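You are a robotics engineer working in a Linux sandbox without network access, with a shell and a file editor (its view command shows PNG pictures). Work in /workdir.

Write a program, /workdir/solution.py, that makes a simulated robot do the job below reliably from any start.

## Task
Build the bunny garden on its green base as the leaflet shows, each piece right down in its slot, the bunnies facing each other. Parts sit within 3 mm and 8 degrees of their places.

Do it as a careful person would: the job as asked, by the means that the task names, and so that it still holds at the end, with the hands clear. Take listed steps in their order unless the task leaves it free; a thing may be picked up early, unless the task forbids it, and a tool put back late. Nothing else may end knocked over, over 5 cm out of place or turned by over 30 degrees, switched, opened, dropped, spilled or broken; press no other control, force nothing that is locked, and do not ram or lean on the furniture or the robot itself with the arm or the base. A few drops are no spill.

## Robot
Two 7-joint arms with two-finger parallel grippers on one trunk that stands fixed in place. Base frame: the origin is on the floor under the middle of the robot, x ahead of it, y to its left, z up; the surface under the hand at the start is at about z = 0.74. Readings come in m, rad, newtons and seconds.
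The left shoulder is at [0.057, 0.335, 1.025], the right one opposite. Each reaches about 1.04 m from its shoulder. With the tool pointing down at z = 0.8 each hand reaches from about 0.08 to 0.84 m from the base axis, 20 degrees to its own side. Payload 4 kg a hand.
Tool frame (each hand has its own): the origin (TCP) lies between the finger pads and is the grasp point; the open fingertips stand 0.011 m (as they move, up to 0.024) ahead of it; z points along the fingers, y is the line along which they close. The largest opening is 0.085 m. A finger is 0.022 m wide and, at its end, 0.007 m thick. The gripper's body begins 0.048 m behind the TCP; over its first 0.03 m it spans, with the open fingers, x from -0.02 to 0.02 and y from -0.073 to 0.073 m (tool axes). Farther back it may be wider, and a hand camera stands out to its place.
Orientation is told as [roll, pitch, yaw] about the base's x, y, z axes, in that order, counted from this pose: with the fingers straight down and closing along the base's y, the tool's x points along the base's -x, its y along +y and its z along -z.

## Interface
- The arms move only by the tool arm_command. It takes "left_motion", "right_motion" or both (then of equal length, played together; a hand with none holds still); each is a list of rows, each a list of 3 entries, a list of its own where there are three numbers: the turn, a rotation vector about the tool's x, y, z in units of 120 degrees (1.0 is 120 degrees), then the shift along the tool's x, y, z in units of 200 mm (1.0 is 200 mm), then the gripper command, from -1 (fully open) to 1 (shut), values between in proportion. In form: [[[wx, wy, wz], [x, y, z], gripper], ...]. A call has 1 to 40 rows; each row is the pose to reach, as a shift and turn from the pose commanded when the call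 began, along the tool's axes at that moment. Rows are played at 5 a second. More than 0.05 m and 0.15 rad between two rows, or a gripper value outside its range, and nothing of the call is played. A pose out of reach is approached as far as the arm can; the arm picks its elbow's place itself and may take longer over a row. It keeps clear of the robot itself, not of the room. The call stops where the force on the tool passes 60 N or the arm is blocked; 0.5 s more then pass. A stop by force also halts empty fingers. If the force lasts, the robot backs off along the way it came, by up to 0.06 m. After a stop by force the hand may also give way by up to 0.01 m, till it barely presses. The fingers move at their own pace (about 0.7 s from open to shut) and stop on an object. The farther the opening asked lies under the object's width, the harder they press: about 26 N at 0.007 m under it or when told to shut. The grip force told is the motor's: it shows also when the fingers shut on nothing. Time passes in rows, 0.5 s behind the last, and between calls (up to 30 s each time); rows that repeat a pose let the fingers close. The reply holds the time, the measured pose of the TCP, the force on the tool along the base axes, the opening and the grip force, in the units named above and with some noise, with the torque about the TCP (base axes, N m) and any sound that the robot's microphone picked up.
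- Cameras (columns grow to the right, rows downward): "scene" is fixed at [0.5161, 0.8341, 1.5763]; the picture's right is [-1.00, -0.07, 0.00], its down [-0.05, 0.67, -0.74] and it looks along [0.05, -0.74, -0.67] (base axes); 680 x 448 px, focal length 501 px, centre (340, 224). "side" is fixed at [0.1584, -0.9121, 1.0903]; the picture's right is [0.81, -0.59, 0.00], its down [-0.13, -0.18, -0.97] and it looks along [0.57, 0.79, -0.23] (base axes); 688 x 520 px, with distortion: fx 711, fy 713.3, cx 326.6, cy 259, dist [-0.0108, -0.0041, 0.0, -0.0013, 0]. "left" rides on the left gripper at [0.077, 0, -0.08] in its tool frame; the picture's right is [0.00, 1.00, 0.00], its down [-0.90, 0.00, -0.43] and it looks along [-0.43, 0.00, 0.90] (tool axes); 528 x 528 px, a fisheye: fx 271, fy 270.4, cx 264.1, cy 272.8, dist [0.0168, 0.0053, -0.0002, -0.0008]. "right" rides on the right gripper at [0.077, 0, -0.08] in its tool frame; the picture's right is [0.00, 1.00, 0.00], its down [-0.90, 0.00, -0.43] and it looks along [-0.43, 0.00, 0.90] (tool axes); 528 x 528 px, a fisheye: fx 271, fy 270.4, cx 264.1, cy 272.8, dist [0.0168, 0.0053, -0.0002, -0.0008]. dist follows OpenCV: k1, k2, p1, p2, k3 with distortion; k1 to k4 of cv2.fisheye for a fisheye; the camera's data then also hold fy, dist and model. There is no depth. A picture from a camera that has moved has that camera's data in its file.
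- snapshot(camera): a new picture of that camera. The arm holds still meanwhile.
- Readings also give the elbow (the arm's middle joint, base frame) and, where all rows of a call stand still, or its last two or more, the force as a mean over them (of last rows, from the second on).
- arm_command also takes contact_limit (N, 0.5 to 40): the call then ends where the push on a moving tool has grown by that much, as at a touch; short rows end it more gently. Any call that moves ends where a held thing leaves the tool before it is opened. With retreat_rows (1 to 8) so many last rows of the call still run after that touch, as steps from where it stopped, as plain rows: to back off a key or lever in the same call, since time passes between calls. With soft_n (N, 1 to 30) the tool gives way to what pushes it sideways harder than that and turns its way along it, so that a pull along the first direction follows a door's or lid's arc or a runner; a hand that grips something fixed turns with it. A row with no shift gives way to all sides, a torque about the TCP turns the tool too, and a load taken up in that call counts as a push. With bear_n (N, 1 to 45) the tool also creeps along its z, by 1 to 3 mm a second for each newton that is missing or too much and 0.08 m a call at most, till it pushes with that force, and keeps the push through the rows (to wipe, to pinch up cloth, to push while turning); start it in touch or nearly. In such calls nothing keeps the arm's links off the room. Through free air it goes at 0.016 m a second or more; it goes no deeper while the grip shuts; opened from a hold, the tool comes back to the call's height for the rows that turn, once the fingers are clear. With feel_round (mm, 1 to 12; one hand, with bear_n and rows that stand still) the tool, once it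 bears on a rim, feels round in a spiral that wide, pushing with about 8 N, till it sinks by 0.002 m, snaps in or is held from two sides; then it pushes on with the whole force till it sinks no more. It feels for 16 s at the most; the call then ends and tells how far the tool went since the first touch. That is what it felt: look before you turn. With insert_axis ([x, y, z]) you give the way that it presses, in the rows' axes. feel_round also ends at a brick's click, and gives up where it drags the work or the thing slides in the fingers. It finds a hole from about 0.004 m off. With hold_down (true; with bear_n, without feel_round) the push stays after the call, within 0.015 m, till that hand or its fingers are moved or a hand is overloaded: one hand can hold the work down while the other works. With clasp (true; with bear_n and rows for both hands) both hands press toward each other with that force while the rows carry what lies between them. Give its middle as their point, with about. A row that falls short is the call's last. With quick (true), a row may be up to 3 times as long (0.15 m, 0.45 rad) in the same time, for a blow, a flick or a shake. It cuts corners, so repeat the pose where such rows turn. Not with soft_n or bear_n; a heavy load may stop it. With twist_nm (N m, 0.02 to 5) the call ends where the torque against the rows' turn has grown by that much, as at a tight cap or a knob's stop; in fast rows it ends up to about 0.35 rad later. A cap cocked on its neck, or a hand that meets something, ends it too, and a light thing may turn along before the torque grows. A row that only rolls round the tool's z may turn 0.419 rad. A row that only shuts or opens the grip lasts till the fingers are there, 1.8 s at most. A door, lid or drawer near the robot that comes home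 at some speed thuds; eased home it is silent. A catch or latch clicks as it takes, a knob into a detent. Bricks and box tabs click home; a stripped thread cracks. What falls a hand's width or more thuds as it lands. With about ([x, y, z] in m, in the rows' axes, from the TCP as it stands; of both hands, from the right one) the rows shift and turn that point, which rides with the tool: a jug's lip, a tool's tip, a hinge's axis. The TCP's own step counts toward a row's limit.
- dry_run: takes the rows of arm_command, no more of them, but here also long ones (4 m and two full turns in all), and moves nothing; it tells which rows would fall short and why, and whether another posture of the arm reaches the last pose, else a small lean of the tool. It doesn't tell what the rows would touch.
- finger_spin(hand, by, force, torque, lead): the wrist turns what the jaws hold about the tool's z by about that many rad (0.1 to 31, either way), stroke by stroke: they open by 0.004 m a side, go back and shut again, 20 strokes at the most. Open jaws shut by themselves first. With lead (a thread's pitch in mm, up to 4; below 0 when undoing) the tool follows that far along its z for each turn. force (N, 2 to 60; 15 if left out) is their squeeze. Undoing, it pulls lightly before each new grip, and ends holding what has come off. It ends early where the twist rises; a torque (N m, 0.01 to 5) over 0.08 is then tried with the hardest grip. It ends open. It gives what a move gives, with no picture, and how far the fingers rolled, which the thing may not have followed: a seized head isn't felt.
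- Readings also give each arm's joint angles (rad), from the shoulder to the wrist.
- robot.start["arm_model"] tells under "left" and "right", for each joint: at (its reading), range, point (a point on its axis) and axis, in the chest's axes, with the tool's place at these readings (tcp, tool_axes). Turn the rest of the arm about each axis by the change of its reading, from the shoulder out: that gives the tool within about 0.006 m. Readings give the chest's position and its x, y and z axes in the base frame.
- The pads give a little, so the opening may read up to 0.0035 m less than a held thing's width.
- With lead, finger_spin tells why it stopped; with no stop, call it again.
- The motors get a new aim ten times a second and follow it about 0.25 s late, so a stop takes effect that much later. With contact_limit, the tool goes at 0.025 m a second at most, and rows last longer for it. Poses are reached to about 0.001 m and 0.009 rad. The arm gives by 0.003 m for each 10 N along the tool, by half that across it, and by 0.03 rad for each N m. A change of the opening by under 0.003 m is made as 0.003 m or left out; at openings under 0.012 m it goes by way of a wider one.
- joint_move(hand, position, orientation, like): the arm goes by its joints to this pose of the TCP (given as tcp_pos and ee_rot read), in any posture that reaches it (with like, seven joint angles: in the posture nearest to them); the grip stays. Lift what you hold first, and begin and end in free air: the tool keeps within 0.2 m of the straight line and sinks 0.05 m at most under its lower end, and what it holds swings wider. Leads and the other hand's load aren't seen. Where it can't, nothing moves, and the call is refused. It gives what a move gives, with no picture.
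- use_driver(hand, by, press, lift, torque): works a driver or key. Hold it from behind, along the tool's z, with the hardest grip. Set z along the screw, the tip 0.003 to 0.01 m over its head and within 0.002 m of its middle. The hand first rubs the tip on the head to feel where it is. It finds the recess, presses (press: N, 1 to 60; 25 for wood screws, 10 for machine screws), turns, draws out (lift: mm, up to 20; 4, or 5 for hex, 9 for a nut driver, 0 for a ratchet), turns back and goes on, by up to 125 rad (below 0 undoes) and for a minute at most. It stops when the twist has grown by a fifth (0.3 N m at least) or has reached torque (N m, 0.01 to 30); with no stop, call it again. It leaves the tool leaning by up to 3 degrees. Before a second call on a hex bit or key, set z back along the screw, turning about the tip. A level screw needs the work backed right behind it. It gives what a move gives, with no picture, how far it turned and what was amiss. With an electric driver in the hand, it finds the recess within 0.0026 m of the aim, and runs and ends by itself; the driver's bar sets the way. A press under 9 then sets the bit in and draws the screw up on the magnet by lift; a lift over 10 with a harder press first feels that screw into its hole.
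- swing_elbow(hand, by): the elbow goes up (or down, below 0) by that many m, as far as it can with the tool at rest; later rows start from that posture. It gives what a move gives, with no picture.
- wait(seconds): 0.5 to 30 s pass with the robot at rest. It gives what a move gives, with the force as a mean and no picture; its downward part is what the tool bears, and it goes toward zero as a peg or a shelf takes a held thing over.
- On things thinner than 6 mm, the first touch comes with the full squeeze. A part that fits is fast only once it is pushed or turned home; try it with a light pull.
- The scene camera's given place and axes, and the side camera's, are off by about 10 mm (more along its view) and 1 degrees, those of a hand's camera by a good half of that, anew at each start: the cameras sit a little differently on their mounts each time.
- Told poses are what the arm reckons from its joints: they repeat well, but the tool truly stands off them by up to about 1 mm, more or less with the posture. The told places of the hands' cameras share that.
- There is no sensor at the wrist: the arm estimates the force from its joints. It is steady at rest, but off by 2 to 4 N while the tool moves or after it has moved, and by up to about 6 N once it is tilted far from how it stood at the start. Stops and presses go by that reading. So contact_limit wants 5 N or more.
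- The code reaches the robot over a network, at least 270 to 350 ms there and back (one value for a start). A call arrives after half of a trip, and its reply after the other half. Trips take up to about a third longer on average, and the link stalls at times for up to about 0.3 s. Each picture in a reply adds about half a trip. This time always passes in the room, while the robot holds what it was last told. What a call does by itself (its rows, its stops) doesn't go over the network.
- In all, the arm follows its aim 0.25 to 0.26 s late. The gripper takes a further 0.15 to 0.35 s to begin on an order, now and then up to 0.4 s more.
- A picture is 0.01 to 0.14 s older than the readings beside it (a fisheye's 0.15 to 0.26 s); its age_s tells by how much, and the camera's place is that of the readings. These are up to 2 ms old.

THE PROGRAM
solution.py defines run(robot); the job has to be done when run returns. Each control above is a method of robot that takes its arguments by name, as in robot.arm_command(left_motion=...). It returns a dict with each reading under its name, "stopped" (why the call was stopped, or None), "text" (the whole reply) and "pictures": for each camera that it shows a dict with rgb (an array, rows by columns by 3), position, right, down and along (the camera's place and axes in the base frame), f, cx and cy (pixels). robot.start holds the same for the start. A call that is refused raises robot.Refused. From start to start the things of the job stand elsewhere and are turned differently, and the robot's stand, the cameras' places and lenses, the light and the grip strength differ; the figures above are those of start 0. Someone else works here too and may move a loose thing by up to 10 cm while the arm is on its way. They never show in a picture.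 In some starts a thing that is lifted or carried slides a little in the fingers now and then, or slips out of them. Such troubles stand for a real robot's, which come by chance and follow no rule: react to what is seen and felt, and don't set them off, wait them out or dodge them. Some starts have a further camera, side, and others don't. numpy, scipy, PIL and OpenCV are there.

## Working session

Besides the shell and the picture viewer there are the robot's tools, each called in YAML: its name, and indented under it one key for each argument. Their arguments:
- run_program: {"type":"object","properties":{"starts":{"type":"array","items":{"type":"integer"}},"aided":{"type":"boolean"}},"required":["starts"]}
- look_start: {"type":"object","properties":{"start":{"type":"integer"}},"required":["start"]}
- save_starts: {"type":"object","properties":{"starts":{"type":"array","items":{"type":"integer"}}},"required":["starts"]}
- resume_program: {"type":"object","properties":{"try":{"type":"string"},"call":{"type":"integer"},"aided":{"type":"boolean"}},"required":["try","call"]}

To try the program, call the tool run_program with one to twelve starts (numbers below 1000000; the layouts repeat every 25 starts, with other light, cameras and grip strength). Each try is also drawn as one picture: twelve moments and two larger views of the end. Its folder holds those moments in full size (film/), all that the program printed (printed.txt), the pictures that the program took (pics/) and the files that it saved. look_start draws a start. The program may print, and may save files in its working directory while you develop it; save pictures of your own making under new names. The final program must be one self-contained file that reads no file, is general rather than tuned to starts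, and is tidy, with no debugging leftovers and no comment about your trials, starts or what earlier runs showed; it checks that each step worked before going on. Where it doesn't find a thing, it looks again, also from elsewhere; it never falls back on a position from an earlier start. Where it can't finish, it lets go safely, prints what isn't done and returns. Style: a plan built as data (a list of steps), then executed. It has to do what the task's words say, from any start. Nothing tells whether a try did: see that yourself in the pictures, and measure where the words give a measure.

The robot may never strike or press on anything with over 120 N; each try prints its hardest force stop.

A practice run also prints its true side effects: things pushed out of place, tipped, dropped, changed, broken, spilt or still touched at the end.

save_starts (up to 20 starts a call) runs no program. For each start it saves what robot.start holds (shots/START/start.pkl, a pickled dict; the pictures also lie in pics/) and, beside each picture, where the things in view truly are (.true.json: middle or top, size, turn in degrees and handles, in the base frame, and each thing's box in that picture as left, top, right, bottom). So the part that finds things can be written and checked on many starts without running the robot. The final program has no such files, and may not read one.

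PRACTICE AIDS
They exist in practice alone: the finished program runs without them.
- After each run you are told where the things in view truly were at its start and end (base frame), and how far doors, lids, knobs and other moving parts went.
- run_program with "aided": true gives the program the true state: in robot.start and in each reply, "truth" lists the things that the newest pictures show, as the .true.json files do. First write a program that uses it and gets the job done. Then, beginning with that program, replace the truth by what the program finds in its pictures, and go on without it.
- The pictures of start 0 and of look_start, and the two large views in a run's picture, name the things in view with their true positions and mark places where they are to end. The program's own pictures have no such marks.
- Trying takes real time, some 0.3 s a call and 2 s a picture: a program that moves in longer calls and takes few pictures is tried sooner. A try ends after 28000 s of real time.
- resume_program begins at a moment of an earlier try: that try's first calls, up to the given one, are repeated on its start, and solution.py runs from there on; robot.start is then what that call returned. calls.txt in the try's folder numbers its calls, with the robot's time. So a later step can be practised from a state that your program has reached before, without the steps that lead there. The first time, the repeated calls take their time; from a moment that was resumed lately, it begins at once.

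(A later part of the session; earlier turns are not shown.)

```bash
cd /workdir && sed -n 1,330p src/5_planner.py
```

```text
# ---------------------------------------------------------------- reach

SIDES = {'right': -1, 'left': 1}
SHOULDER = np.array([0.06, 0.33, 1.0248])
UPPER_ARM, FOREARM, HAND_LENGTH, REACH = 0.4208, 0.3143, 0.3095, 0.729
TRAVEL_Z = TABLE_Z + 0.14


def shoulder_of(side):
    return SHOULDER * (1, SIDES[side], 1)


def wrist_of(tool):
    return tool[..., :3, 3] - HAND_LENGTH * tool[..., :3, 2]


def reach_of(side, tool):
    return np.linalg.norm(wrist_of(tool) - shoulder_of(side), axis=-1)


def forearm_of(side, wrist):
    """The way the forearm points, with the elbow high and a little outward."""
    line = wrist - shoulder_of(side)
    length = np.clip(np.linalg.norm(line, axis=-1, keepdims=True), 0.15, REACH)
    along = (UPPER_ARM ** 2 - FOREARM ** 2 + length ** 2) / (2 * length)
    way = unit(line)
    up = unit(Z - way * way[..., 2:])
    elbow = along * way + np.sqrt(UPPER_ARM ** 2 - along ** 2) * (0.94 * up + 0.34 * SIDES[side] * np.cross(up, way))
    return unit(line - elbow)


def wrist_angles(side, tool):
    """The wrist's bend and its roll, which is 0 with the camera on the outer side."""
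    forearm = forearm_of(side, wrist_of(tool))
    x, y, z = (dot(forearm, tool[..., :3, k]) for k in range(3))
    return np.arccos(np.clip(z, -1, 1)), np.arctan2(-y, x)


def strain(side, tool):
    """The cost of holding the tool at a pose; endless where the arm can't."""
    reach, (bend, roll) = reach_of(side, tool), wrist_angles(side, tool)
    fine = (reach < REACH) & (reach > 0.33) & (bend > 0.45) & (bend < 1.95) & (np.abs(roll) < 2.55) & (tool[..., 2, 2] < -0.2)
    cost = 1.5 * ramp(reach, 0.69, REACH) ** 2 + 1.5 * ramp(np.abs(roll), 1.5, 2.55) ** 2 + 1.5 * ramp(bend, 0.9, 0.45) ** 2
    return np.where(fine, cost + ramp(bend, 1.7, 1.95), np.inf)


def within_reach(side, tool, reach=REACH):
    """The pose, leaned about the TCP as far as the arm needs."""
    for _ in range(3):
        excess = reach_of(side, tool) - reach
        if excess > 0:
            axis = np.cross(unit(wrist_of(tool) - shoulder_of(side)), tool[:3, 2])
            tool = turned(tool, -axis * excess / HAND_LENGTH / (axis @ axis), tool[:3, 3])
    return tool


def leaning_tool(position, heading, lean, roll=0.0):
    """A tool that points down, leaned toward a heading; with no roll the camera is on that side."""
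    return pose(position, spin(Z * heading) @ spin(-Y * lean) @ np.diag([1.0, -1, -1]) @ spin(Z * roll))


def sampled(path, step, angle):
    """Poses along a path (a function of 0 to 1) that lie no farther apart than this."""
    count = 1
    while True:
        poses = [path(share) for share in np.linspace(0, 1, count + 1)]
        excess = max(max(np.array(apart(a, b)) / (step, angle)) for a, b in zip(poses, poses[1:]))
        if excess <= 1 or count > 150:
            return poses[1:]
        count = int(np.ceil(count * min(excess, 8)))


def lowest_point(tool, load):
    """The height of the lowest point of the hand and of its load, a thing in the tool frame."""
    corners = hand_shape(20).corners
    return carry(tool, corners if load is None else np.vstack([corners, carry(load.pose, load.shape.corners)]))[:, 2].min()


def raised(side, tool, load=None):
    """The pose straight above at which the hand passes over everything."""
    for _ in range(3):
        tool = within_reach(side, shifted(tool, max(TRAVEL_Z - lowest_point(tool, load), 0) * Z))
    return tool


def crossing(side, start, end, load):
    """A path between two raised poses that keeps the wrist's roll within its range."""
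    rolls = [wrist_angles(side, tool)[1] for tool in (start, end)]

    def path(share):
        wrist = wrist_of(start) + share * (wrist_of(end) - wrist_of(start))
        z = unit(start[:3, 2] + share * (end[:3, 2] - start[:3, 2]))
        y = unit(np.cross(z, forearm_of(side, wrist)))
        tool = pose(wrist + HAND_LENGTH * z, np.c_[np.cross(y, z), y, z] @ spin(Z * np.interp(share, (0, 1), rolls)))
        return raised(side, tool, load)

    return path


# ---------------------------------------------------------------- grasps

@dataclass(eq=False)
class Grasp:
    tool: np.ndarray
    width: float
    cost: float


def spots(*entries):
    """Grip spots (along, height, cost) and their mirror images."""
    return [(side * along, height, cost) for along, height, cost in entries for side in ((1, -1) if along else (1,))]


# Closing axis, width, spots, and how far the fingertips go past a spot; None sets the pads' lowest corner on it.
WALL_GRIPS = [(Y, 6, spots((0, 55, 0), (0, 63, 0.4), (15, 48, 0.1), (22, 40, 0.2), (28, 42, 0.6), (30, 30, 0.6)), (11,))]
TREE_GRIPS = [(Y, 6, spots((0, 96, 0), (19, 78, 0.1), (25, 76, 0.3), (24, 60, 0.3), (31, 70, 0.8)), (11,))]
BUNNY_GRIPS = [(Y, 28, spots((0, 4, 0), (0, 3, 0.2)), (None,)),
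               (X, 44, spots((0, 4, 0.4), (4, 4, 0.5), (7, 4, 1)), (None,))]
GRIPS = {
    'door': WALL_GRIPS, 'window': WALL_GRIPS, 'green tree': TREE_GRIPS, 'pink tree': TREE_GRIPS,
    'black bunny': BUNNY_GRIPS, 'beige bunny': BUNNY_GRIPS,
    'fence': [(Y, 6, spots((0, 40, 0), (21, 40, 0.2), (38, 38, 0.5), (0, 47, 0.5), (21, 47, 0.7), (46, 44, 1), (51, 40, 1.3)), (9,))],
    'roof': [(X, 12, spots((0, 1.5, 0), (14, 1.5, 0.4)), (None,)), (Y, 66, spots((0, 3, 2)), (8,))],
    'carrot': [(Y, 18, spots((0, 29, 0), (3.5, 30, 0.8)), (11, 7, 5))],
    'egg': [(Y, 25.8, spots((0, 27, 0), (3.5, 28, 0.8)), (10, 7))],
}
# Closing axis, width and spot (along, height) at which a flat piece that lies on its face is taken by its edges.
WALL_EDGES = [(X, 64, (0, height)) for height in (12, 26, 40)]
EDGES = {
    'door': WALL_EDGES, 'window': WALL_EDGES,
    'green tree': [(X, 40, (0, 4)), (X, 69, (0, 68))], 'pink tree': [(X, 30, (0, 4)), (X, 69, (0, 68))],
    'fence': [(Z, 58, (along, 29)) for along in range(-42, 43, 21)],
}
# Width and middle of the strips between the base's front edge and its two pockets.
WEBS = [(15, (68, -77.5)), (40, (-50, -65))]
PAD = 11 * MM


def pinches(tip, ahead, axis, width, cost):
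    """The two grasps that bring the fingertips to a point and close along an axis."""
    position = tip - fingertip(width * MM) * ahead
    return [Grasp(pose(position, np.c_[np.cross(y, ahead), y, ahead]), width * MM, cost) for y in (axis, -axis)]


@lru_cache(maxsize=None)
def grasps_of(kind):
    """The grasps of a piece: tool poses in its frame that leave room for the piece itself."""
    grasps = []
    for axis, width, places, depths in GRIPS[kind]:
        hand = hand_shape(round(width + 3))
        for lean, (along, height, cost), depth in product(np.arange(-120, 121, 7.5) * DEG, places, depths):
            ahead = spin(axis * lean) @ -Z
            tip = (along * np.cross(axis, Z) + height * Z) * MM
            if depth is None:
                tip += PAD * (np.abs(np.sin(lean)) * Z + ahead * (1, 1, 0))
            else:
                tip, cost = tip + depth * MM * ahead, cost + 0.12 * (depths[0] - depth)
            grasps += [grasp for grasp in pinches(tip, ahead, axis, width, cost + lean ** 2 * (2 if kind in BUNNIES else 0.8))
                       if hand.nearest(carry(inverse(grasp.tool), SHAPES[kind].cloud), 2 * MM) > MM]
    return grasps


def edge_grasps_of(kind):
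    return [grasp for (axis, width, (along, height)), lean in product(EDGES.get(kind, ()), np.arange(-24, 25, 8) * DEG)
            for grasp in pinches(np.array([along, 2.4, height]) * MM - PAD * abs(np.sin(lean)) * Y, spin(axis * lean) @ Y,
                                 axis, width, 1 + 20 * lean ** 2 + (0.03 * height if axis is X else 1.2 - 0.028 * abs(along)))]


def by_edges(kind, grasp):
    return kind in FLAT and grasp.width > 10 * MM


def leanings(place, most):
    """Poses, with their costs, to which a flat piece may be leaned in the play of its slot."""
    return [(place @ pose((0, 0, 0), spin(X * lean * DEG)), 0.4 * abs(lean) + 0.08 * lean ** 2)
            for lean in range(-most, most + 1, 2)]


def seat_goals(kind, place):
    return leanings(place, 4 if kind in FLAT and kind != 'pink tree' else 0)


def fingers_rise(tool, width, things):
    """How much higher a tool has to stay so that its fingertips don't touch down."""
    tips = carry(tool, hand_shape(round(width / MM)).corners[:32])
    return max((support_height(tips, things) - tips[:, 2]).max() + 0.8 * MM, 0)


def symmetries(kind):
    """Turns about its upright axis after which a piece looks the same."""
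    count = 24 if kind in ROUND else 1 if kind in BUNNIES else 2
    return np.array([flat_pose(0, 0, 0, 2 * np.pi * k / count) for k in range(count)])


AMPLE, LEAST = 10 * MM, 1.5 * MM
FIELD_CORNER, FIELD_SIZE = np.array([-70, 0, -215]), np.array([185, 95, 252])


@lru_cache(maxsize=None)
def hand_field(gap_mm):
    """The distance from the hand in tenths of a millimetre, on a millimetre grid over one half of it."""
    field = np.full(FIELD_SIZE, 100, np.int8)
    for solid in hand_shape(gap_mm).solids:
        low, high = (np.clip((solid.middle + sign * (solid.half + AMPLE)) / MM - FIELD_CORNER, 1 - Y, FIELD_SIZE - 1)
                     for sign in (-1, 1))
        box = tuple(slice(int(a), int(b)) for a, b in zip(low, high))
        x, y, z = (np.float32(cells + corner) for cells, corner in zip(np.ogrid[box], FIELD_CORNER))
        distance = reduce(np.maximum, (a * x + b * y + c * z + d / MM for a, b, c, d in solid.planes))
        field[box] = np.minimum(field[box], np.clip(10 * distance, -100, 100))
    return field


class Obstacles:
    """Tells how much room a hand has among the things; a board may be nearer, the leaflet not so near."""

    def __init__(self, things):
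        self.fixtures = [thing for thing in things if thing.kind in FIXTURES]
        self.clouds = [(thing.middle, thing.shape.radius, 3 if thing.kind in FIXTURES else 1,
                        carry(thing.pose, thing.shape.wires if thing.kind in FIXTURES else thing.shape.cloud))
                       for thing in things if thing.kind != 'leaflet']

    def room(self, tools, gap):
        hand, field = hand_shape(round(gap / MM)), hand_field(round(gap / MM))
        turns, places = tools[:, :3, :3], tools[:, None, :3, 3]
        wires = (hand.wires @ turns.swapaxes(1, 2) + places).reshape(-1, 3)
        room = min(AMPLE, 3 * (wires[:, 2].min() - TABLE_Z))
        for thing in self.fixtures:
            scale = 0.5 if thing.kind == 'leaflet' else 3
            near = wires if thing.kind == 'leaflet' else wires[wires[:, 2] < TABLE_Z + BASE_HEIGHT + AMPLE]
            if room > 0 and len(near):
                room = scale * thing.shape.nearest(carry(inverse(thing.pose), near), room / scale)
        low = wires[wires[:, 2] < max(TRAVEL_Z, wires[:, 2].min() + MM)]
        for middle, radius, scale, points in self.clouds:
            if room > 0 and dot(low - middle, low - middle).min() < (radius + 2 * AMPLE) ** 2:
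                local = ((points - places) @ turns).reshape(-1, 3) / MM
                local[:, 1] = np.abs(local[:, 1])
                cells = np.ravel_multi_index((local - FIELD_CORNER + 0.5).astype(int).T, FIELD_SIZE, mode='clip')
                room = min(room, scale * 0.1 * MM * field.take(cells).min())
        return room

    def cost(self, tools, gap):
        room = self.room(np.array(tools), gap)
        return 5 * (1 - room / AMPLE) ** 3 if room > LEAST else np.inf


@dataclass(eq=False)
class Contact:
    """Where a hand takes or leaves a piece, and the way by which its open fingers come or go."""
    place: np.ndarray
    tool: np.ndarray
    opening: float
    away: np.ndarray
    cost: float


STAND_OFF, HANDOVER_MARGIN = 35 * MM, 6 * MM
DETOUR, EASY, HOPELESS = 3.0, 7.0, 30.0
# The heights over its seat at which a piece enters a narrow place, and the pieces that it rides on.
GATES = dict.fromkeys(GRIPS, (SLOT_DEPTH,)) | {'roof': (8.5 * MM,), 'pink tree': (113 * MM, 57.5 * MM, SLOT_DEPTH)}
RIDES_ON = {'roof': ('door', 'window'), 'pink tree': ('green tree',)}
PICK_MARGINS, DROP_MARGINS = ((6 * MM, 0), (3.5 * MM, 0.7)), ((4.5 * MM, 0), (3 * MM, 0.3))


class Ends:
    """The ways in which the grasps of a piece can take it, or leave it, at some poses (pose, cost)."""

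    def __init__(self, kind, options, things, leaving):
        self.kind, self.things, self.leaving, self.obstacles = kind, things, leaving, Obstacles(things)
        self.margins = DROP_MARGINS if leaving else PICK_MARGINS
        self.poses = np.array([place @ turn for place, _ in options for turn in symmetries(kind)])
        self.costs = np.repeat([cost for _, cost in options], len(symmetries(kind)))
        self.tried = {}

    def estimates(self, side, grasps, moved=np.eye(4)):
        """Costs for each grasp and pose, as far as they can be told without a look at the obstacles."""
        tools = (moved @ self.poses)[None] @ np.array([grasp.tool for grasp in grasps])[:, None]
        costs = strain(side, tools) + self.costs + 6 * tools[..., 2, 1] ** 2
        if self.leaving:
            tools[..., 2, 3] += GATES[self.kind][0] + 6 * MM
            costs[reach_of(side, tools) > REACH] = np.inf
        return costs

    def at(self, grasp, index):
        """The tool's pose, lifted where the fingertips would touch down first, its cost, and that of the room there."""
        if (grasp, index) not in self.tried:
            tool = self.poses[index] @ grasp.tool
            rise = fingers_rise(tool, grasp.width, self.things)
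            tool, most = shifted(tool, rise * Z), 8 * MM if self.leaving else 1.7 * MM
            tight = self.obstacles.cost([tool], grasp.width + 2 * self.margins[-1][0]) if rise < most else np.inf
            self.tried[grasp, index] = tool, 0.8 * rise / most, tight
        return self.tried[grasp, index]

    def contact(self, side, grasp, place, tool, cost):
        """The best opening and way in or out, counting the upright part of the way with the piece in the hand."""
        cost += self.obstacles.cost(np.linspace(tool, raised(side, tool, Thing(self.kind, inverse(grasp.tool))), 12), grasp.width) / 2
        best = Contact(place, tool, grasp.width, Z, np.inf)
        for (margin, extra), away in product(self.margins, (-tool[:3, 2], Z)):
            if cost + extra + 0.1 < best.cost:
                if self.kind in FLAT and not self.leaving and tilt_of(place) < 7 * DEG:
                    margin += abs(place[2, 1]) * (grasp.tool[2, 3] - 10 * MM)
                outside = within_reach(side, shifted(tool, STAND_OFF * away))
                tools = [*np.linspace(tool, outside, 6), *np.linspace(outside, raised(side, outside), 8)[1:]]
                total = cost + extra + self.obstacles.cost(tools, grasp.width + 2 * margin)
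                best = Contact(place, tool, grasp.width + 2 * margin, away, total) if total < best.cost else best
        return best

    def floor(self, grasp, estimates, limit):
        """A cost that no contact with this grasp stays under."""
        for index in np.argsort(estimates):
            if estimates[index] >= limit - 0.2:
                break
            limit = min(limit, estimates[index] + sum(self.at(grasp, index)[1:]))
        return limit

    def best(self, side, grasp, estimates, limit):
        """The cheapest contact for a grasp under a limit of cost."""
        best = None
        for index in np.argsort(estimates):
            if estimates[index] >= limit:
                break
            tool, cost, tight = self.at(grasp, index)
            if estimates[index] + cost + tight < limit:
                contact = self.contact(side, grasp, self.poses[index], tool, estimates[index] + cost)
                if contact.cost < limit:
                    best, limit = contact, contact.cost - 0.2
        return best
```

```bash
cd /workdir && sed -n 330,580p src/5_planner.py; cat build.sh; cat dev/tail.py
```

```text
@dataclass(eq=False)
class Transfer:
    side: str
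    piece: Thing
    grasp: Grasp
    pick: Contact
    drop: Contact = None

    @property
    def cost(self):
        return self.grasp.cost + self.pick.cost + (self.drop.cost if self.drop else 0)


def plan_transfer(piece, goals, things, limit):
    """The cheapest way to move a piece to one of the goals (pose, cost) with one grasp, if there is any."""
    if not goals:
        return None
    others = [thing for thing in things if thing is not piece]
    grasps = grasps_of(piece.kind)
    sources = leanings(piece.pose, 6 if piece.kind in FLAT and tilt_of(piece.pose) < 5 * DEG else 0)
    picks, drops = Ends(piece.kind, sources, others, False), Ends(piece.kind, goals, others, True)
    options = [(grasp.cost + first.min() + second.min(), side, grasp, first, second) for side in SIDES
               for grasp, first, second in zip(grasps, picks.estimates(side, grasps), drops.estimates(side, grasps))]
    best = None
    for estimate, side, grasp, first, second in sorted(options, key=lambda option: option[0]):
        if estimate >= limit:
            break
        floor = drops.floor(grasp, second, limit - grasp.cost - first.min())
        pick = picks.best(side, grasp, first, limit - grasp.cost - floor - 0.01)
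        drop = pick and drops.best(side, grasp, second, limit - grasp.cost - pick.cost)
        if drop:
            best = Transfer(side, piece, grasp, pick, drop)
            limit = best.cost - 0.2
    return best


def plan_drop(side, grasp, kind, goals, things):
    """The cheapest way to leave a piece that a hand already holds."""
    drops = goals and Ends(kind, goals, things, True)
    return drops.best(side, grasp, drops.estimates(side, [grasp])[0], HOPELESS) if drops else None


def cheapest(ends, grasps, limit, enough=0.0):
    """The side, grasp and contact of least cost under a limit, if any; the search ends at one that is cheap enough."""
    options = [(grasp.cost + row.min(), side, grasp, row) for side in SIDES for grasp, row in zip(grasps, ends.estimates(side, grasps))]
    best = None
    for estimate, side, grasp, row in sorted(options, key=lambda option: option[0]):
        if estimate >= limit or limit < enough:
            break
        contact = ends.best(side, grasp, row, limit - grasp.cost)
        if contact:
            best, limit = (side, grasp, contact), grasp.cost + contact.cost - 0.2
    return best


def plan_pick(piece, things):
    """The cheapest way to get a piece into a hand, from which the other hand is to take it."""
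    picks = Ends(piece.kind, [(piece.pose, 0)], [thing for thing in things if thing is not piece], False)
    best = cheapest(picks, grasps_of(piece.kind) + edge_grasps_of(piece.kind), HOPELESS)
    return best and Transfer(best[0], piece, *best[1:])


def hands_apart(first, second):
    """The room between two hands on one piece, while either comes or goes with open fingers."""
    hands = [hand_shape(round((grasp.width + 2 * HANDOVER_MARGIN) / MM)) for grasp in (first, second)]
    steps = [pose(back * Z) @ inverse(first.tool) @ second.tool @ pose(-out * Z) for back, out in ((0, 0), (0.02, 0), (0, 0.02))]
    return min(min(hands[0].nearest(carry(step, hands[1].wires), AMPLE), hands[1].nearest(carry(inverse(step), hands[0].wires), AMPLE))
               for step in steps)


def plan_handover(side, held, kind, goals, things, spots):
    """The pose in the air at which the other hand can take a piece for the goals, and its grasp; None if there is none."""
    taker, drops, grasps = next(other for other in SIDES if other != side), Ends(kind, goals, things, True), grasps_of(kind)
    turns = Rotation.random(1500, random_state=0).as_matrix()
    places = np.array([pose(np.r_[spot[:2], TRAVEL_Z + 0.07] - turn @ SHAPES[kind].middle, turn) for spot in spots for turn in turns])
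    giving = strain(side, places @ held.tool)
    places, giving = places[giving < np.inf], giving[giving < np.inf]
    best, limit = None, HOPELESS
    for grasp, row in sorted(zip(grasps, drops.estimates(taker, grasps)), key=lambda option: option[0].cost + option[1].min()):
        if grasp.cost + row.min() >= limit:
            break
        room = hands_apart(held, grasp)
        cost = grasp.cost + 10 * (1 - room / AMPLE) if room > 0.4 * AMPLE else np.inf
        drop = drops.best(taker, grasp, row, limit - cost)
        costs = cost + drop.cost + giving + strain(taker, places @ grasp.tool) if drop else []
        for index in np.argsort(costs)[:40]:
            first, second = skeleton(side, places[index] @ held.tool), skeleton(taker, places[index] @ grasp.tool)
            gap = cKDTree(first[:-2]).query(second[:-2])[0].min()
            total = costs[index] + 6 * ramp(gap, 0.3, 0.2) + 10 * ramp(SIDES[side] * (second - first)[6, 1], -0.25, 0)
            if gap > 0.2 and total < limit:
                best, limit = (places[index], grasp), total - 0.2
    return best


def free_spots(things, area, count):
    """Points on the table or the tray with room all round, within easy reach."""
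    points = np.insert(GRID[area > 0.06][::7], 2, TABLE_Z, axis=1)
    points[:, 2] = support_height(points, things)
    taken = np.vstack([carry(thing.pose, thing.shape.cloud) for thing in things if thing.kind != 'tray'])
    room = cKDTree(taken[:, :2]).query(points[:, :2])[0]
    for step in circle(0, 0, 0.035, 8):
        room[support_height(points + np.r_[step, 0], things) != points[:, 2]] = 0
    costs = np.hypot(points[:, 0] - 0.6, 0.5 * (np.abs(points[:, 1]) - 0.15)) + 4 * np.maximum(0.08 - room, 0)
    chosen = []
    for point in points[room > 0.04][np.argsort(costs[room > 0.04])]:
        if len(chosen) < count and all(np.linalg.norm(point - other) > 0.09 for other in chosen):
            chosen.append(point)
    return chosen


def settled(kind, rotation):
    """The nearest rotation at which a piece rests on a level top."""
    shape = SHAPES[kind]
    faces = ConvexHull(shape.corners - shape.cloud.mean(0)).equations
    face = faces[np.argmax(faces[:, 3] - (faces[:, :3] @ rotation[2] > -0.8))]
    return spin(turn_between(rotation @ face[:3], -Z)) @ rotation


def resting_places(kind, things, area, rotation=None):
    """Poses at which a piece can be set down meanwhile: upright, or lying much as with this rotation."""
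    if kind in FLAT and rotation is None:
        slots = [rack.pose @ slot for rack in things if rack.kind == 'rack'
                 for owner, slot in RACK_SLOTS if owner in (kind, 'fence')]
        return [slot for slot in slots if all(apart(slot, thing.pose)[0] > 0.02 for thing in things if thing.kind in FLAT)]
    yaws = [0] if kind in ROUND and rotation is None else np.arange(0, 360, 30) * DEG
    rotation = np.eye(3) if rotation is None else settled(kind, rotation)
    low = (SHAPES[kind].corners @ rotation[2]).min()
    return [pose(spot - low * Z, spin(Z * yaw) @ rotation) for spot in free_spots(things, area, 4) for yaw in yaws]


def by_way_of(kind, rests, goals, things):
    """The rests as goals, each with the cost of going on from there."""
    if not rests or not goals:
        return []
    grasps, drops, costed = grasps_of(kind), Ends(kind, goals, things, True), []
    later = {side: drops.estimates(side, grasps) for side in SIDES}

    @lru_cache(maxsize=None)
    def onward(side, index):
        drop = drops.best(side, grasps[index], later[side][index], HOPELESS - DETOUR)
        return grasps[index].cost + drop.cost if drop else np.inf

    for rest in rests:
        picks, best = Ends(kind, [(rest, 0)], things, False), np.inf
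        limit = min([HOPELESS - DETOUR] + [cost + 2 for _, cost in costed])
        options = [(grasps[index].cost + row.min() + later[side][index].min(), side, index, row)
                   for side in SIDES for index, row in enumerate(picks.estimates(side, grasps))]
        for estimate, side, index, row in sorted(options, key=lambda option: option[0]):
            if estimate >= limit:
                break
            room = limit - estimate + row.min()
            if picks.floor(grasps[index], row, room) < room:
                pick = picks.best(side, grasps[index], row, limit - onward(side, index))
                if pick:
                    best = pick.cost + onward(side, index)
                    limit = best - 1
        costed += [(rest, DETOUR + best)] if best < np.inf else []
    return costed


# ---------------------------------------------------------------- where the base should lie

def hardship(place, seats, order, fixtures, limit):
    """For each seat in turn, by how much it is hard to fill with the base at a pose; ends where their sum is past a limit."""
    excess = np.zeros(len(seats))
    built = [Thing(kind, place @ seat) for kind, seat in seats]
    for index in order:
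        kind, things = built[index].kind, [Thing('base', place), *fixtures, *built[:index]]
        best = cheapest(Ends(kind, seat_goals(kind, built[index].pose), things, True), grasps_of(kind), 2 * EASY, EASY - 2)
        excess[index] = max((best[1].cost + best[2].cost if best else 2 * EASY) - EASY + 1.5, 0)
        if excess.sum() >= limit:
            break
    return excess


def plan_haul(base, goal, things):
    """The cheapest way to pinch the base and slide it to a pose, if nothing is in its way."""
    others = [thing for thing in things if thing is not base]
    around = np.vstack([carry(thing.pose, thing.shape.cloud) for thing in others
                        if support_height(thing.middle[None], [base])[0] == TABLE_Z])
    obstacles, best = Obstacles(others), None
    least = min(base.shape.nearest(carry(inverse(base.pose), around), AMPLE), 8 * MM)
    for (width, middle), lean in product(WEBS, (0, -12 * DEG, 12 * DEG)):
        tip = np.r_[middle, 12] * MM + PAD * abs(np.sin(lean)) * Z
        for grasp, side in product(pinches(tip, spin(Y * lean) @ -Z, Y, width, 20 * lean ** 2), SIDES):
            path = np.array([blend(base.pose @ grasp.tool, goal @ grasp.tool, share) for share in np.linspace(0, 1, 6)])
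            cost = strain(side, path).max()
            if cost + grasp.cost < (best.cost if best else EASY) and all(
                    base.shape.nearest(carry(grasp.tool @ inverse(tool), around), AMPLE) > least - MM for tool in path):
                ways = [step for end in path[[0, -1]] for step in np.linspace(end, raised(side, end), 8)]
                cost += obstacles.cost([*path, *ways], grasp.width + 10 * MM)
                if cost + grasp.cost < (best.cost if best else EASY):
                    best = Transfer(side, base, grasp, Contact(base.pose, path[0], grasp.width + 10 * MM, Z, cost),
                                    Contact(goal, path[-1], grasp.width + 10 * MM, Z, 0))
    return best


def ease_base(base, origin, seats, open_seats, things):
    """A haul that brings all open seats within reach and keeps the base near its origin; None if it lies well enough."""
    fixtures = [thing for thing in things if thing.kind in FIXTURES[1:]]
    excess = hardship(base.pose, seats, open_seats, fixtures, np.inf)
    order, best, limit = sorted(open_seats, key=lambda index: -excess[index]), None, excess.sum() - 2
    log('hardship', np.round(excess, 1))  # DEV
    shifts = [(-0.04, 0), (-0.03, -0.025), (-0.03, 0.025), (-0.02, 0), (0, -0.03), (0, 0.03), (0, 0)]
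    for turn, shift in product((0, -10, 10, -20, 20), shifts):
        goal = flat_pose(*origin[:2, 3] + shift, base.pose[2, 3], yaw_of(origin) + turn * DEG)
        haul = plan_haul(base, goal, things) if limit > 0 else None
        total = hardship(goal, seats, order, fixtures, limit).sum() if haul else np.inf
        if total < limit:
            best, limit = haul, total - 0.6
    return best


# ---------------------------------------------------------------- a second view

CAMERA, BEST_SIGHT = np.array([0.077, 0, -0.08]), unit(np.array([-0.27, 0, 1]))


def skeleton(side, tool):
    """Points along an arm from its elbow to its hand."""
    wrist = wrist_of(tool)
    return np.vstack([np.linspace(wrist - FOREARM * forearm_of(side, wrist), wrist, 7), np.linspace(wrist, carry(tool, -0.1 * Z), 5)])


def viewpoint(side, start, worker, tools, held, things):
    """The pose from which a free hand best sees, across the fingers, a piece that the worker's tool holds."""
    heading_range = np.arange(-30, 151, 15) * DEG * -SIDES[side]
    options = []
    for heading, distance, lean, roll in product(heading_range, (0.17, 0.22, 0.28), (15, 30, 45), range(-120, 181, 60)):
        position = held.middle - distance * np.array([np.cos(heading), np.sin(heading), 0])
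        view = raised(side, leaning_tool(position, heading, lean * DEG, roll * DEG))
        sight = held.middle - carry(view, CAMERA)
        aside = np.arccos(unit(sight) @ view[:3, :3] @ BEST_SIGHT)
        options.append((0.5 * strain(side, view) + 8 * aside ** 2 + 12 * np.linalg.norm(sight)
                        - 6 * abs(unit(sight * (X + Y)) @ tools[0][:3, 1]) + 20 * (unit(sight)[2] + 0.55) ** 2, view))
    hand, obstacles, best, least = hand_shape(85), Obstacles(things), None, np.inf
    busy = cKDTree(np.vstack([skeleton(worker, tool) for tool in tools]))
    points = carry(held.pose, held.shape.cloud[::len(held.shape.cloud) // 60])
    for cost, view in sorted(options, key=lambda option: option[0]):
        if cost >= least:
            break
        path = [crossing(side, start, view, None)(share) for share in (0.6, 0.8, 1)]
        if all(busy.query(skeleton(side, step))[0].min() > 0.17
               and all(hand.nearest(carry(inverse(tool) @ step, hand.wires), 0.04) > 0.03 for tool in tools) for step in path):
            cost += obstacles.cost(path, 0.085) + 6 * np.mean(cast(carry(view, CAMERA), points, things)[0] > 0)
            best, least = (view, cost) if cost < least else (best, least)
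    return best
#!/bin/bash
# build.sh [final | experiment file]
cd /workdir
if [ "$1" = final ]; then cat src/[0-9]*.py | grep -v '# DEV$' > solution.py; else cat src/[0-9]*.py dev/tail.py $1 > solution.py; fi
python3 -c "import ast;ast.parse(open('solution.py').read())" && wc -l solution.py


# ================= development only
import pickle, time, os
LOG, NOW, TRUTH, METAS, CALLS = [None], [0.0], [[]], [], [0]
NAMES = {'garden base':'base','picket fence':'fence','hutch door wall':'door','hutch window wall':'window','hutch roof':'roof','green tree half':'green tree','pink tree half':'pink tree','wooden carrot':'carrot','black garden bunny':'black bunny','beige garden bunny':'beige bunny'}
np.set_printoptions(precision=3, suppress=True, linewidth=200)
def log(*a):
    if LOG[0]: LOG[0].write('%4d %5.0f ' % (CALLS[0], NOW[0]) + ' '.join(map(str, a)).replace('np.float64', '').replace('np.float32', '') + '\n'); LOG[0].flush()
def start_log(robot):
    LOG[0] = open('log.txt', 'w'); meta = open('meta.pkl', 'wb')
    command, snapshot = robot.arm_command, robot.snapshot
    def arm_command(**k):
        r = command(**k); NOW[0] = r['t']; CALLS[0] += 1
        extra = [l for l in r['text'].split('\n') if l and not l.startswith(('t:', 'left_', 'right_', 'chest', 'truth', 'left joints allow', 'right joints allow'))]
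        side = 'left' if 'left_motion' in k else 'right'
        if extra and (not r['stopped'] or 'force on the tool changed' not in r['stopped']): log('   ~', side, str(extra)[:260])
        elif extra: log('   ~ touch', r[side + '_contact_force'])
        return r
    def snap(**k):
        r = snapshot(**k); TRUTH[0] = r.get('truth') or []; CALLS[0] += 1
        return r
    robot.arm_command, robot.snapshot = arm_command, snap
    look, play = Arm.look, Arm.play
    def looked(self):
        s = look(self); b = BUILDER[0]
        pickle.dump(dict(call=CALLS[0], side=self.side, lens={k: v for k, v in s.lens.items() if k != 'rgb'}, tool=s.tool, gap=self.gap, mount=self.mount,
                         load=self.load and (self.load.kind, self.load.pose), truth=TRUTH[0], things=[(t.kind, t.pose) for t in b.scene.things], q=self.reading[self.side + '_joint angles']), meta); meta.flush()
        return s
    def played(self, poses, **k):
        ok = play(self, poses, **k)
        if not ok and 'contact_limit' not in k: log('   ~ short', self.side, np.round((self.tool - poses[-1])[:3, 3] / MM, 1), round(apart(self.tool, poses[-1])[1] / DEG, 1), self.reading[self.side + '_joint angles'], np.round(wrist_angles(self.side, poses[-1]), 2), round(reach_of(self.side, poses[-1]), 3))
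        return ok
    Arm.look, Arm.play = looked, played
    init = Builder.__init__
    def inited(self, *a): BUILDER[0] = self; init(self, *a)
    Builder.__init__ = inited
BUILDER = [None]
def true_things(truth):
    out = []
    for t in (truth.get('things', []) if isinstance(truth, dict) else truth):
        if t.get('name') in NAMES: out.append((NAMES[t['name']], np.array(t['centre']), t['yaw'], t.get('tilt', 0)))
    return out
def versus(kind, place):
    m = Thing(kind, place).middle; c = [t for t in true_things(TRUTH[0]) if t[0] == kind]
    if not c: return ''
    t = min(c, key=lambda t: np.linalg.norm(t[1] - m)); per = 360 if kind in BUNNIES + ('base',) else 180
    return '| vs truth %s y%.0f t%.0f/%d' % (np.round((m - t[1]) / MM, 1), 0 if kind in ROUND else (yaw_of(place) / DEG - t[2] + per / 2) % per - per / 2, tilt_of(place) / DEG, t[3])
def in_hand(arm, shot, fit):
    p = inverse(shot.tool) @ fit.pose
    return '%s %s' % (np.round((p - arm.load.pose)[:3, 3] / MM, 1), np.round(spin_of(p[:3, :3] @ arm.load.pose[:3, :3].T) / DEG, 1))
def describe(x):
    if isinstance(x, Transfer):
        d = x.drop or x.pick; g = x.grasp.tool; tip = g[:3, 3] + fingertip(x.grasp.width) * g[:3, 2]
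        return '%s cost %.1f w%.0f tip %s lean %.0f | pick %s q %s r %.3f | drop %.1f q %s r %.3f' % (x.side, x.cost, x.grasp.width / MM, np.round(tip / MM), np.arccos(-g[2, 2]) / DEG, describe(x.pick), np.round(wrist_angles(x.side, x.pick.tool), 1), reach_of(x.side, x.pick.tool), d.cost, np.round(wrist_angles(x.side, d.tool), 1), reach_of(x.side, d.tool))
    return '%.1f at %s tilt %.0f open %.0f %s' % (x.cost, np.round(x.place[:3, 3], 3), tilt_of(x.place) / DEG, x.opening / MM, 'up' if x.away is Z else 'back')
def log_scene(b):
    log('scene lacks', {k: b.scene.lacking(k) for k in COUNTS if b.scene.lacking(k)}, 'seated', ''.join('X' if b.seated(s) else '.' for s in b.plan))
```

```bash
cd /workdir && ./build.sh && ls runs && sed -n 60,100p runs/012_start9/calls.txt | cut -c1-200 && cat src/4_scene.py
```

```text
2222 solution.py
002_start1
004_start1
005_start1
006_start1
007_start1
008_start2
008_start3
008_start5
009_start3
009_start4
010_start5
011_start3
011_start4
011_start5
011_start9
012_start3
012_start4
012_start5
012_start9
60 170.1 s arm_command
61 170.5 s snapshot
62 171.8 s arm_command
63 174.5 s arm_command
64 176.2 s arm_command
65 177.9 s arm_command
66 180.0 s arm_command
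67 181.9 s arm_command
68 182.3 s snapshot
69 186.8 s arm_command
70 190.8 s arm_command
71 192.4 s arm_command
72 197.0 s arm_command
73 200.9 s arm_command
74 201.3 s snapshot
75 204.6 s arm_command
76 205.0 s snapshot
77 208.3 s arm_command
78 208.7 s snapshot
79 220.2 s arm_command

# ---------------------------------------------------------------- finding things

CELL = 4 * MM
GRID = np.stack(np.meshgrid(np.arange(0.38, 1.08, CELL), np.arange(-0.72, 0.72, CELL), indexing='ij'), axis=-1)
MAIN_COLOUR = {kind: shape.solids[0].colour for kind, shape in SHAPES.items()}
LOOSE, ON_BOARD, LEVEL = belief(6, 12), belief((4, 4, 1), (0.15, 0.15, 3)), belief((3, 3, 0.5), (0.7, 0.7, 5))
GONE, FOUND, SURE = 0.2, 0.3, 0.5


def top_view(shots, height, values):
    """A value per pixel, averaged over the shots on a level plane, and the number of shots that see each cell."""
    points = np.dstack([GRID, np.full(GRID.shape[:2], height)])
    total = count = 0
    for shot, value in zip(shots, values):
        pixels = shot.project(points)
        seen = look_up(shot.unblocked, pixels)
        total, count = total + seen * look_up(value, pixels), count + seen
    return total / (count + 0.2), count


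def peaks(scores, count, spacing):
    """The cells of the highest scores that lie apart from each other."""
    rows, columns = np.nonzero((scores == ndimage.maximum_filter(scores, int(spacing / CELL))) & (scores > 0))
    order = np.argsort(-scores[rows, columns])[:count]
    return list(zip(rows[order], columns[order]))


def match_oblong(view, inner, outer, yaws, count):
    """Places and yaws at which the view is high in an inner rectangle and low in the rest of an outer one."""
    cells = np.stack(np.meshgrid(*[np.arange(-62, 63) * CELL / MM] * 2, indexing='ij'), axis=-1)
    scores = []
    for yaw in yaws:
        local = cells @ spin(Z * yaw)[:2, :2]
        within, around = (np.all(np.abs(local - box[:2]) < np.array(box[2:]) / 2, axis=-1) for box in (inner, outer))
        around &= ~within
        kernel = within / within.sum() - around / around.sum()
        scores.append(cv2.filter2D(view, -1, kernel, borderType=cv2.BORDER_CONSTANT))
    best = np.argmax(scores, axis=0)
    return [flat_pose(*GRID[cell], TABLE_Z, yaws[best[cell]]) for cell in peaks(np.max(scores, axis=0), count, 0.15)]


def rough_places(kind, shots, count):
    """Poses at which the colours in the shots suggest a board or the leaflet."""
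    values = [shot.likeness(MAIN_COLOUR[kind]) for shot in shots]
    if kind == 'leaflet':
        view, _ = top_view(shots, TABLE_Z, values)
        return match_oblong(view, (8, 0, 16, 420), (0, 0, 32, 470), np.arange(-40, 41, 2) * DEG, count)
    corners = SHAPES[kind].solids[0].corners
    size = np.ptp(corners, axis=0)[:2] / MM
    view, _ = top_view(shots, TABLE_Z + corners[:, 2].max(), values)
    return match_oblong(view, (0, 0, *size), (0, 0, *size + 24), np.arange(0, 180, 3) * DEG, count)


def fit_fixture(kind, starts, shots, others):
    """Fits of a board or of the leaflet from these starts, the best first."""
    ranked = search(kind, starts, shift_grid(10, 0, 2.5), shots, others, width=3)
    fits = [refine(Thing(kind, start), shots, others, ON_BOARD, spans=(8, 4, 2)) for _, start in ranked]
    return sorted(fits, key=lambda fit: -fit.merit)


def both_ways(poses):
    return [start @ way for start in poses for way in (np.eye(4), HALF_TURN)]


def calibrate(shots):
    """The camera's mount, from views of the base; None if too few of them show it."""
    ways = both_ways(rough_places('base', shots, 1))
    if not ways:
        return None
    guesses = [[search('base', [way], shift_grid(21, 18, 3), [shot], [], width=2.5)[0] for shot in shots] for way in ways]
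    best = np.argmax([sum(score for score, _ in row) for row in guesses])
    mount, level, starts = np.eye(4), ways[best], [start for _, start in guesses[best]]
    posture = np.linalg.inv(belief(0.35, 0.08))

    def as_pose(values):
        return pose(values[:3], spin(values[3:]))

    for attempt in range(3):
        views = []
        for shot, start in zip(shots, starts):
            shot.camera = shot.told @ mount
            fit = refine(Thing('base', start), [shot], [], belief(10, 2), spans=(6, 4, 2, 2) if attempt < 2 else (2, 2))
            if fit.support > 0.4 and fit.length > 700:
                weight = np.linalg.cholesky(np.linalg.inv(np.linalg.inv(fit.information) + posture)).T
                views.append((shot.told, inverse(shot.camera) @ fit.pose, weight))
        if len(views) < 3:
            return None

        def misfit(values):
            seat = level @ as_pose(values[6:])
            parts = [values[:3] / (8 * MM), values[3:6] / DEG, [(seat[2, 3] - TABLE_Z) / (0.3 * MM)], seat[:2, 2] / (0.1 * DEG)]
            for told, seen, weight in views:
                placed = told @ as_pose(values[:6]) @ seen
                parts.append(weight @ np.r_[placed[:3, 3] - seat[:3, 3], spin_of(placed[:3, :3] @ seat[:3, :3].T)])
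            return np.concatenate(parts)

        values = least_squares(misfit, np.zeros(12), x_scale=MM, loss='soft_l1', f_scale=2).x
        mount, level = as_pose(values[:6]), level @ as_pose(values[6:])
        starts = [level] * len(shots)
    for shot in shots:
        shot.camera = shot.told @ mount
    return mount


def resting_turns(kind):
    """Ways in which a piece may stand or lie, and for each the yaws that look different."""
    half, full = np.arange(0, 180, 15), np.arange(0, 360, 20)
    if kind in ROUND:
        ways = [(Z * 0, [0]), (Y * 90, full)]
    elif kind in BUNNIES:
        ways = [(axis, full) for axis in (Z * 0, X * 103, X * -103, X * 70, X * -70, Y * 100, Y * -95)]
    elif kind == 'roof':
        ways = [(Z * 0, half), (X * 90, full), (Y * 132, full)]
    else:
        ways = [(Z * 0, half), (X * 90, full), (X * 70, full)]
    return [spin(Z * yaw * DEG) @ spin(axis * DEG) for axis, yaws in ways for yaw in yaws]


def support_height(points, things):
    """The height of the table or the board under each point."""
    heights = np.full(len(points), TABLE_Z)
    for thing in things:
        if thing.kind in ('base', 'rack', 'tray'):
            local = carry(inverse(thing.pose), points)
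            for solid in thing.shape.solids:
                over = solid.outside(np.c_[local[:, :2], np.full(len(local), solid.middle[2])]) < -MM
                top = points[:, 2] - local[:, 2] + solid.corners[:, 2].max()
                heights[over] = np.maximum(heights, top)[over]
    return heights


def depth_in_support(kind, place, things):
    """How far a piece at this pose would be sunk into what is under it."""
    points = carry(place, SHAPES[kind].cloud)
    return (support_height(points, things) - points[:, 2]).max()


def nearest_shots(shots, point, count):
    seeing = [shot for shot in shots if look_up(shot.unblocked, shot.project(point[None]))[0] > 0.5]
    return sorted(seeing, key=lambda shot: np.linalg.norm(shot.camera[:3, 3] - point))[:count]


def table_area(shots):
    """How far inside the table's outline each cell lies."""
    view, _ = top_view(shots, TABLE_Z, [shot.likeness('table') for shot in shots])
    patches, count = ndimage.label(ndimage.binary_opening(view > 0.6, np.ones((7, 7))))
    sizes = ndimage.sum(patches > 0, patches, range(count + 1))
    cells = np.argwhere(sizes[patches] >= 0.2 * sizes.max())[:, ::-1].astype(np.int32)
    area = cv2.fillConvexPoly(np.zeros(view.shape, np.uint8), cv2.convexHull(cells), 1)
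    return ndimage.distance_transform_edt(np.pad(area, 1))[1:-1, 1:-1] * CELL


def colour_spots(kind, shots, things, area, count):
    """Points at which the shots agree on the piece's colour, and that no known thing accounts for."""
    colour = MAIN_COLOUR[kind]
    same = [t for t in things if t.kind == 'leaflet' or t.kind not in FIXTURES and MAIN_COLOUR[t.kind] in (colour, 'orange')]
    values = [shot.likeness(colour) * (1 - shot.cover(same)) for shot in shots]
    heights = TABLE_Z + np.array([6, 18, 30, 42, 54]) * MM
    blur = 1.2 if kind in ROUND + BUNNIES else 4
    views = [ndimage.gaussian_filter(top_view(shots, height, values)[0], blur) for height in heights]
    scores = np.max(views, axis=0)
    scores = (scores - 0.7 * ndimage.uniform_filter(scores, int(20 + 10 * blur))) * (area > 0)
    return [np.r_[GRID[cell], heights[np.argmax(views, axis=0)[cell]]] for cell in peaks(scores, count, 0.04) if scores[cell] > 0.1]


def best_fit(kind, starts, shots, others):
    """The best fit of a piece from these starts; one that rests level on its support is preferred."""
    rated = []
    for start in starts:
        fit = refine(Thing(kind, start), shots, others, LOOSE, spans=(5, 3, 2))
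        sunk = depth_in_support(kind, fit.pose, others) - (HOLE_DEPTH if kind in ('carrot', *FLAT) else 0)
        rated.append((fit.merit * (1 - 0.5 * ramp(sunk, 1.5 * MM, 5 * MM)), fit))
        up = np.sign(fit.pose[2, 1]) * fit.pose[:3, 1] if kind in FLAT else fit.pose[:3, 2]
        if up[2] > np.cos((8 if kind in FLAT else 12) * DEG) and kind != 'roof':
            level = turned(fit.pose, turn_between(up, Z), Thing(kind, fit.pose).middle if kind in FLAT else fit.pose[:3, 3])
            rise = depth_in_support(kind, level, others)
            rise -= HOLE_DEPTH * (kind == 'carrot' and rise > HOLE_DEPTH / 2)
            fit = refine(Thing(kind, shifted(level, rise * Z)), shots, others, LEVEL, spans=(4, 3, 2))
            rated.append((fit.merit * 1.1, fit))
    return max(rated, key=lambda entry: entry[0])[1]


def fit_piece(kind, spot, shots, things):
    """The best fit of a piece whose colour was seen at a spot."""
    shots, shape = nearest_shots(shots, spot, 4), SHAPES[kind]
    others = [thing for thing in things if np.linalg.norm(thing.middle - spot) < thing.shape.radius + 0.1]
    heart = shape.cloud[shape.solids[0].outside(shape.cloud) < MM].mean(0) if kind in ROUND + BUNNIES else shape.middle
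    starts = [pose(spot - rotation @ heart, rotation) for rotation in resting_turns(kind)]
    starts = [shifted(start, depth_in_support(kind, start, others) * Z) for start in starts]
    shifts = shift_grid(9 if kind in ROUND + BUNNIES else 21, 6, 3) - (0, 0, 3 * MM)
    return best_fit(kind, [start for _, start in search(kind, starts, shifts, shots[:3], others)[:6]], shots, others)


def find_pieces(kind, count, shots, things, area):
    """Up to so many pieces of a kind that are not among the known things."""
    fits = []
    for spot in colour_spots(kind, shots, things, area, count + 3):
        if sum(fit.support > SURE for fit in fits) < count:
            fit = fit_piece(kind, spot, shots, things)
            middles = [thing.middle for thing in things if thing.kind not in FIXTURES]
            middles += [Thing(kind, other.pose).middle for other in fits if other.support > FOUND]
            if fit.length > 100 and all(np.linalg.norm(Thing(kind, fit.pose).middle - m) > 12 * MM for m in middles):
                fits.append(fit)
    return [Thing(kind, fit.pose) for fit in sorted(fits, key=lambda fit: -fit.merit)[:count] if fit.support > FOUND]


def fit_in_slot(piece, shots, others):
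    """Fits a piece whose foot is in a slot, where it may lean or stand too high."""
    turn = (2, 3, 2) if piece.kind == 'roof' else (4, 2, 1.5) if piece.kind in FLAT else (3, 3, 3)
    prior = belief((0.8, 0.8, 1.5), turn, piece.pose[:3, :3], piece.pose[:3, 3] - piece.middle)
    return refine(piece, shots, others, prior, spans=(5, 3, 2))


def fit_in_hand(load, shots, things):
    """Fits a piece that the first shot's hand holds; it can only have slid along the pads and turned between them."""
    tool, others = shots[0].tool, things + [shots[0].hand]
    held, tcp, (x, y, z) = Thing(load.kind, tool @ load.pose), tool[:3, 3], tool[:3, :3].T
    stiff, frame = 1.5 if load.kind in ROUND else 0.7, (tool[:3, :3], tcp - held.middle)
    firm = refine(held, shots, others, belief((1, 0.5, 1), (stiff, 1.5, stiff), *frame), spans=(4, 3, 2))
    if firm.support > 0.7 or firm.length < 100:
        return firm
    shifts = np.array([a * x + b * z for a, b in product(np.arange(-12, 12.1, 1.5) * MM, repeat=2)])
    starts = [turned(held.pose, y * angle * DEG, tcp) for angle in range(-40, 41, 4)]
    fits = [refine(Thing(load.kind, start), shots, others, belief((2.5, 0.5, 2.5), (stiff, 4, stiff), *frame), spans=(4, 3, 2))
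            for _, start in search(load.kind, starts, shifts, shots, others)[:3]]

    def rating(fit):
        distance, angle = apart(inverse(fit.pose) @ tool, inverse(held.pose) @ tool)
        return fit.merit - 0.04 * (fit is not firm) - 0.005 * distance / MM - 0.003 * angle / DEG

    return max([firm] + [fit for fit in fits if fit.support > FOUND], key=rating)


COUNTS = {kind: 4 if kind in ('fence', 'carrot') else 1 for kind in SHAPES}


class Scene:
    """What is known of the things on the table; seats are the kinds and poses of the places on the base."""

    def __init__(self, seats):
        self.seats, self.things, self.area, self.held = seats, [], None, None

    def all(self, *kinds):
        return [thing for thing in self.things if thing.kind in kinds]

    def one(self, kind):
        return next(iter(self.all(kind)), None)

    @property
    def pieces(self):
        return [thing for thing in self.things if thing.kind not in FIXTURES]

    def lacking(self, kind):
        return COUNTS[kind] - len(self.all(kind)) - (kind == self.held)

    def slots(self):
        boards = [(board, RACK_SLOTS if board.kind == 'rack' else self.seats) for board in self.all('rack', 'base')]
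        return [(kind, board.pose @ slot) for board, slots in boards for kind, slot in slots]

    def slot_under(self, piece, within=4 * MM):
        """The slot in which a piece stands, turned the way the piece is."""
        for kind, slot in sorted(self.slots(), key=lambda entry: entry[0] != piece.kind):
            if (kind == piece.kind or kind in FLAT and piece.kind in FLAT) and apart(slot, piece.pose)[0] < within:
                return slot @ flat_pose(0, 0, 0, np.pi * round(yaw_of(inverse(slot) @ piece.pose) / np.pi))
        return None

    def move_board(self, board, place):
        """Moves a board together with what is on it."""
        for piece in self.pieces:
            if support_height(piece.pose[None, :3, 3], [board])[0] > TABLE_Z:
                piece.pose = place @ inverse(board.pose) @ piece.pose
        board.pose = place

    def align(self, board, shots, hiders):
        """Refits a board, and sets each shot right by it; tells whether the shots show it."""
        others, level = self.things + hiders, flat_pose(*board.pose[:2, 3], TABLE_Z, yaw_of(board.pose))
        fit = refine(board, shots, others, belief((3, 3, 0.3), (0.1, 0.1, 1.5)), spans=(7, 4), anchor=level)
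        log('   board', round(fit.support, 2), int(fit.length), np.round((fit.pose - board.pose)[:3, 3] / MM, 1))  # DEV
        if fit.support < GONE:
            return False
        self.move_board(board, fit.pose)
        for shot in shots:
            fit = refine(board, [shot], others, belief(0.8, 0.15, pivot=shot.camera[:3, 3] - board.middle), spans=(4, 2))
            log('     shot', round(fit.support, 2), int(fit.length), np.round((fit.pose - board.pose)[:3, 3] / MM, 1))  # DEV
            shot.move(board.pose @ inverse(fit.pose))
        return True

    def doubted(self, shot, hiders):
        """The things that a shot should show clearly, but doesn't."""
        near = [thing for thing in self.things
                if 0.12 < np.linalg.norm(thing.middle - shot.camera[:3, 3]) < 0.32 and thing.kind != 'leaflet']
        fits = [refine(thing, [shot], self.things + hiders, belief(1.2, 0.5 if thing.kind in FIXTURES else 3), spans=(4, 2))
                for thing in near]
        log('   doubt', [(t.kind, round(f.support, 2), int(f.length)) for t, f in zip(near, fits) if f.support < 0.3 and f.length > 60])  # DEV
        return [thing for thing, fit in zip(near, fits) if fit.support < GONE and fit.length > 3500 * thing.shape.radius]

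    def update(self, shots):
        """Refits what the shots show, forgets what is gone, and looks for all that is lacking."""
        if self.area is None:
            self.area = table_area(shots)
        for board in self.all('base', 'rack', 'tray'):
            fit = fit_fixture(board.kind, [board.pose], shots, [thing for thing in self.things if thing is not board])[0]
            if fit.length > 1500 and fit.support < FOUND:
                self.things.remove(board)
            elif fit.length > 1500 and np.any(np.array(apart(fit.pose, board.pose)) > (1.5 * MM, DEG)):
                self.move_board(board, fit.pose)
        self.find_fixtures(shots)
        for piece in self.pieces:
            self.refit(piece, nearest_shots(shots, piece.middle, 4))
        self.fill_slots(shots)
        for kind in sorted(MAIN_COLOUR, key=lambda kind: -SHAPES[kind].radius):
            if kind not in FIXTURES and self.lacking(kind) > 0:
                self.things += find_pieces(kind, self.lacking(kind), shots, self.things, self.area)

    def refit(self, piece, shots):
        others, slot = [thing for thing in self.things if thing is not piece], self.slot_under(piece)
        if len(shots) < 2 or all(np.linalg.norm(shot.camera[:3, 3] - piece.middle) > 0.36 for shot in shots):
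            return
        fit = best_fit(piece.kind, [piece.pose], shots, others)
        if slot is not None:
            slotted = fit_in_slot(Thing(piece.kind, slot), shots, others)
            fit = slotted if slotted.support > 0.8 * fit.support else fit
        log('   refit', piece.kind, round(fit.support, 2), int(fit.length), np.round((fit.pose - piece.pose)[:3, 3] / MM, 1))  # DEV
        if fit.length > 5000 * piece.shape.radius:
            piece.pose = fit.pose
            if fit.support < FOUND:
                self.things.remove(piece)

    def find_fixtures(self, shots):
        for kind in ('base', 'leaflet', 'rack', 'tray'):
            if self.lacking(kind):
                starts = [start for start in rough_places(kind, shots, 3)
                          if all(apart(start, thing.pose)[0] > 0.12 for thing in self.all(*FIXTURES))]
                fits = fit_fixture(kind, both_ways(starts) if kind in ('base', 'rack') else starts, shots, self.things)
                found = [Thing(kind, fit.pose) for fit in fits if fit.support > FOUND and fit.length > 1000]
                if kind == 'rack' and any(self.lacking(flat) for flat in FLAT):
                    found.sort(key=lambda rack: -self.filling(rack, shots))
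                self.things += found[:1]

    def filling(self, rack, shots):
        pieces = [Thing(kind, rack.pose @ slot) for kind, slot in RACK_SLOTS]
        return sum(refine(piece, nearest_shots(shots, piece.middle, 3), [rack, *pieces], belief(1, 2), spans=(3,)).support
                   for piece in pieces)

    def fill_slots(self, shots):
        guesses = [Thing(kind, slot) for kind, slot in self.slots() if self.lacking(kind)]
        guesses = [guess for guess in guesses if all(np.linalg.norm(guess.middle - piece.middle) > 12 * MM
                                                     for piece in self.all(guess.kind))]
        for hiding in (guesses, []):
            for guess in guesses:
                if self.lacking(guess.kind) and guess not in self.things:
                    fit = fit_in_slot(guess, nearest_shots(shots, guess.middle, 4), self.things + hiding)
                    if fit.support > FOUND and fit.length > 5000 * guess.shape.radius:
                        guess.pose = fit.pose
                        self.things.append(guess)
```

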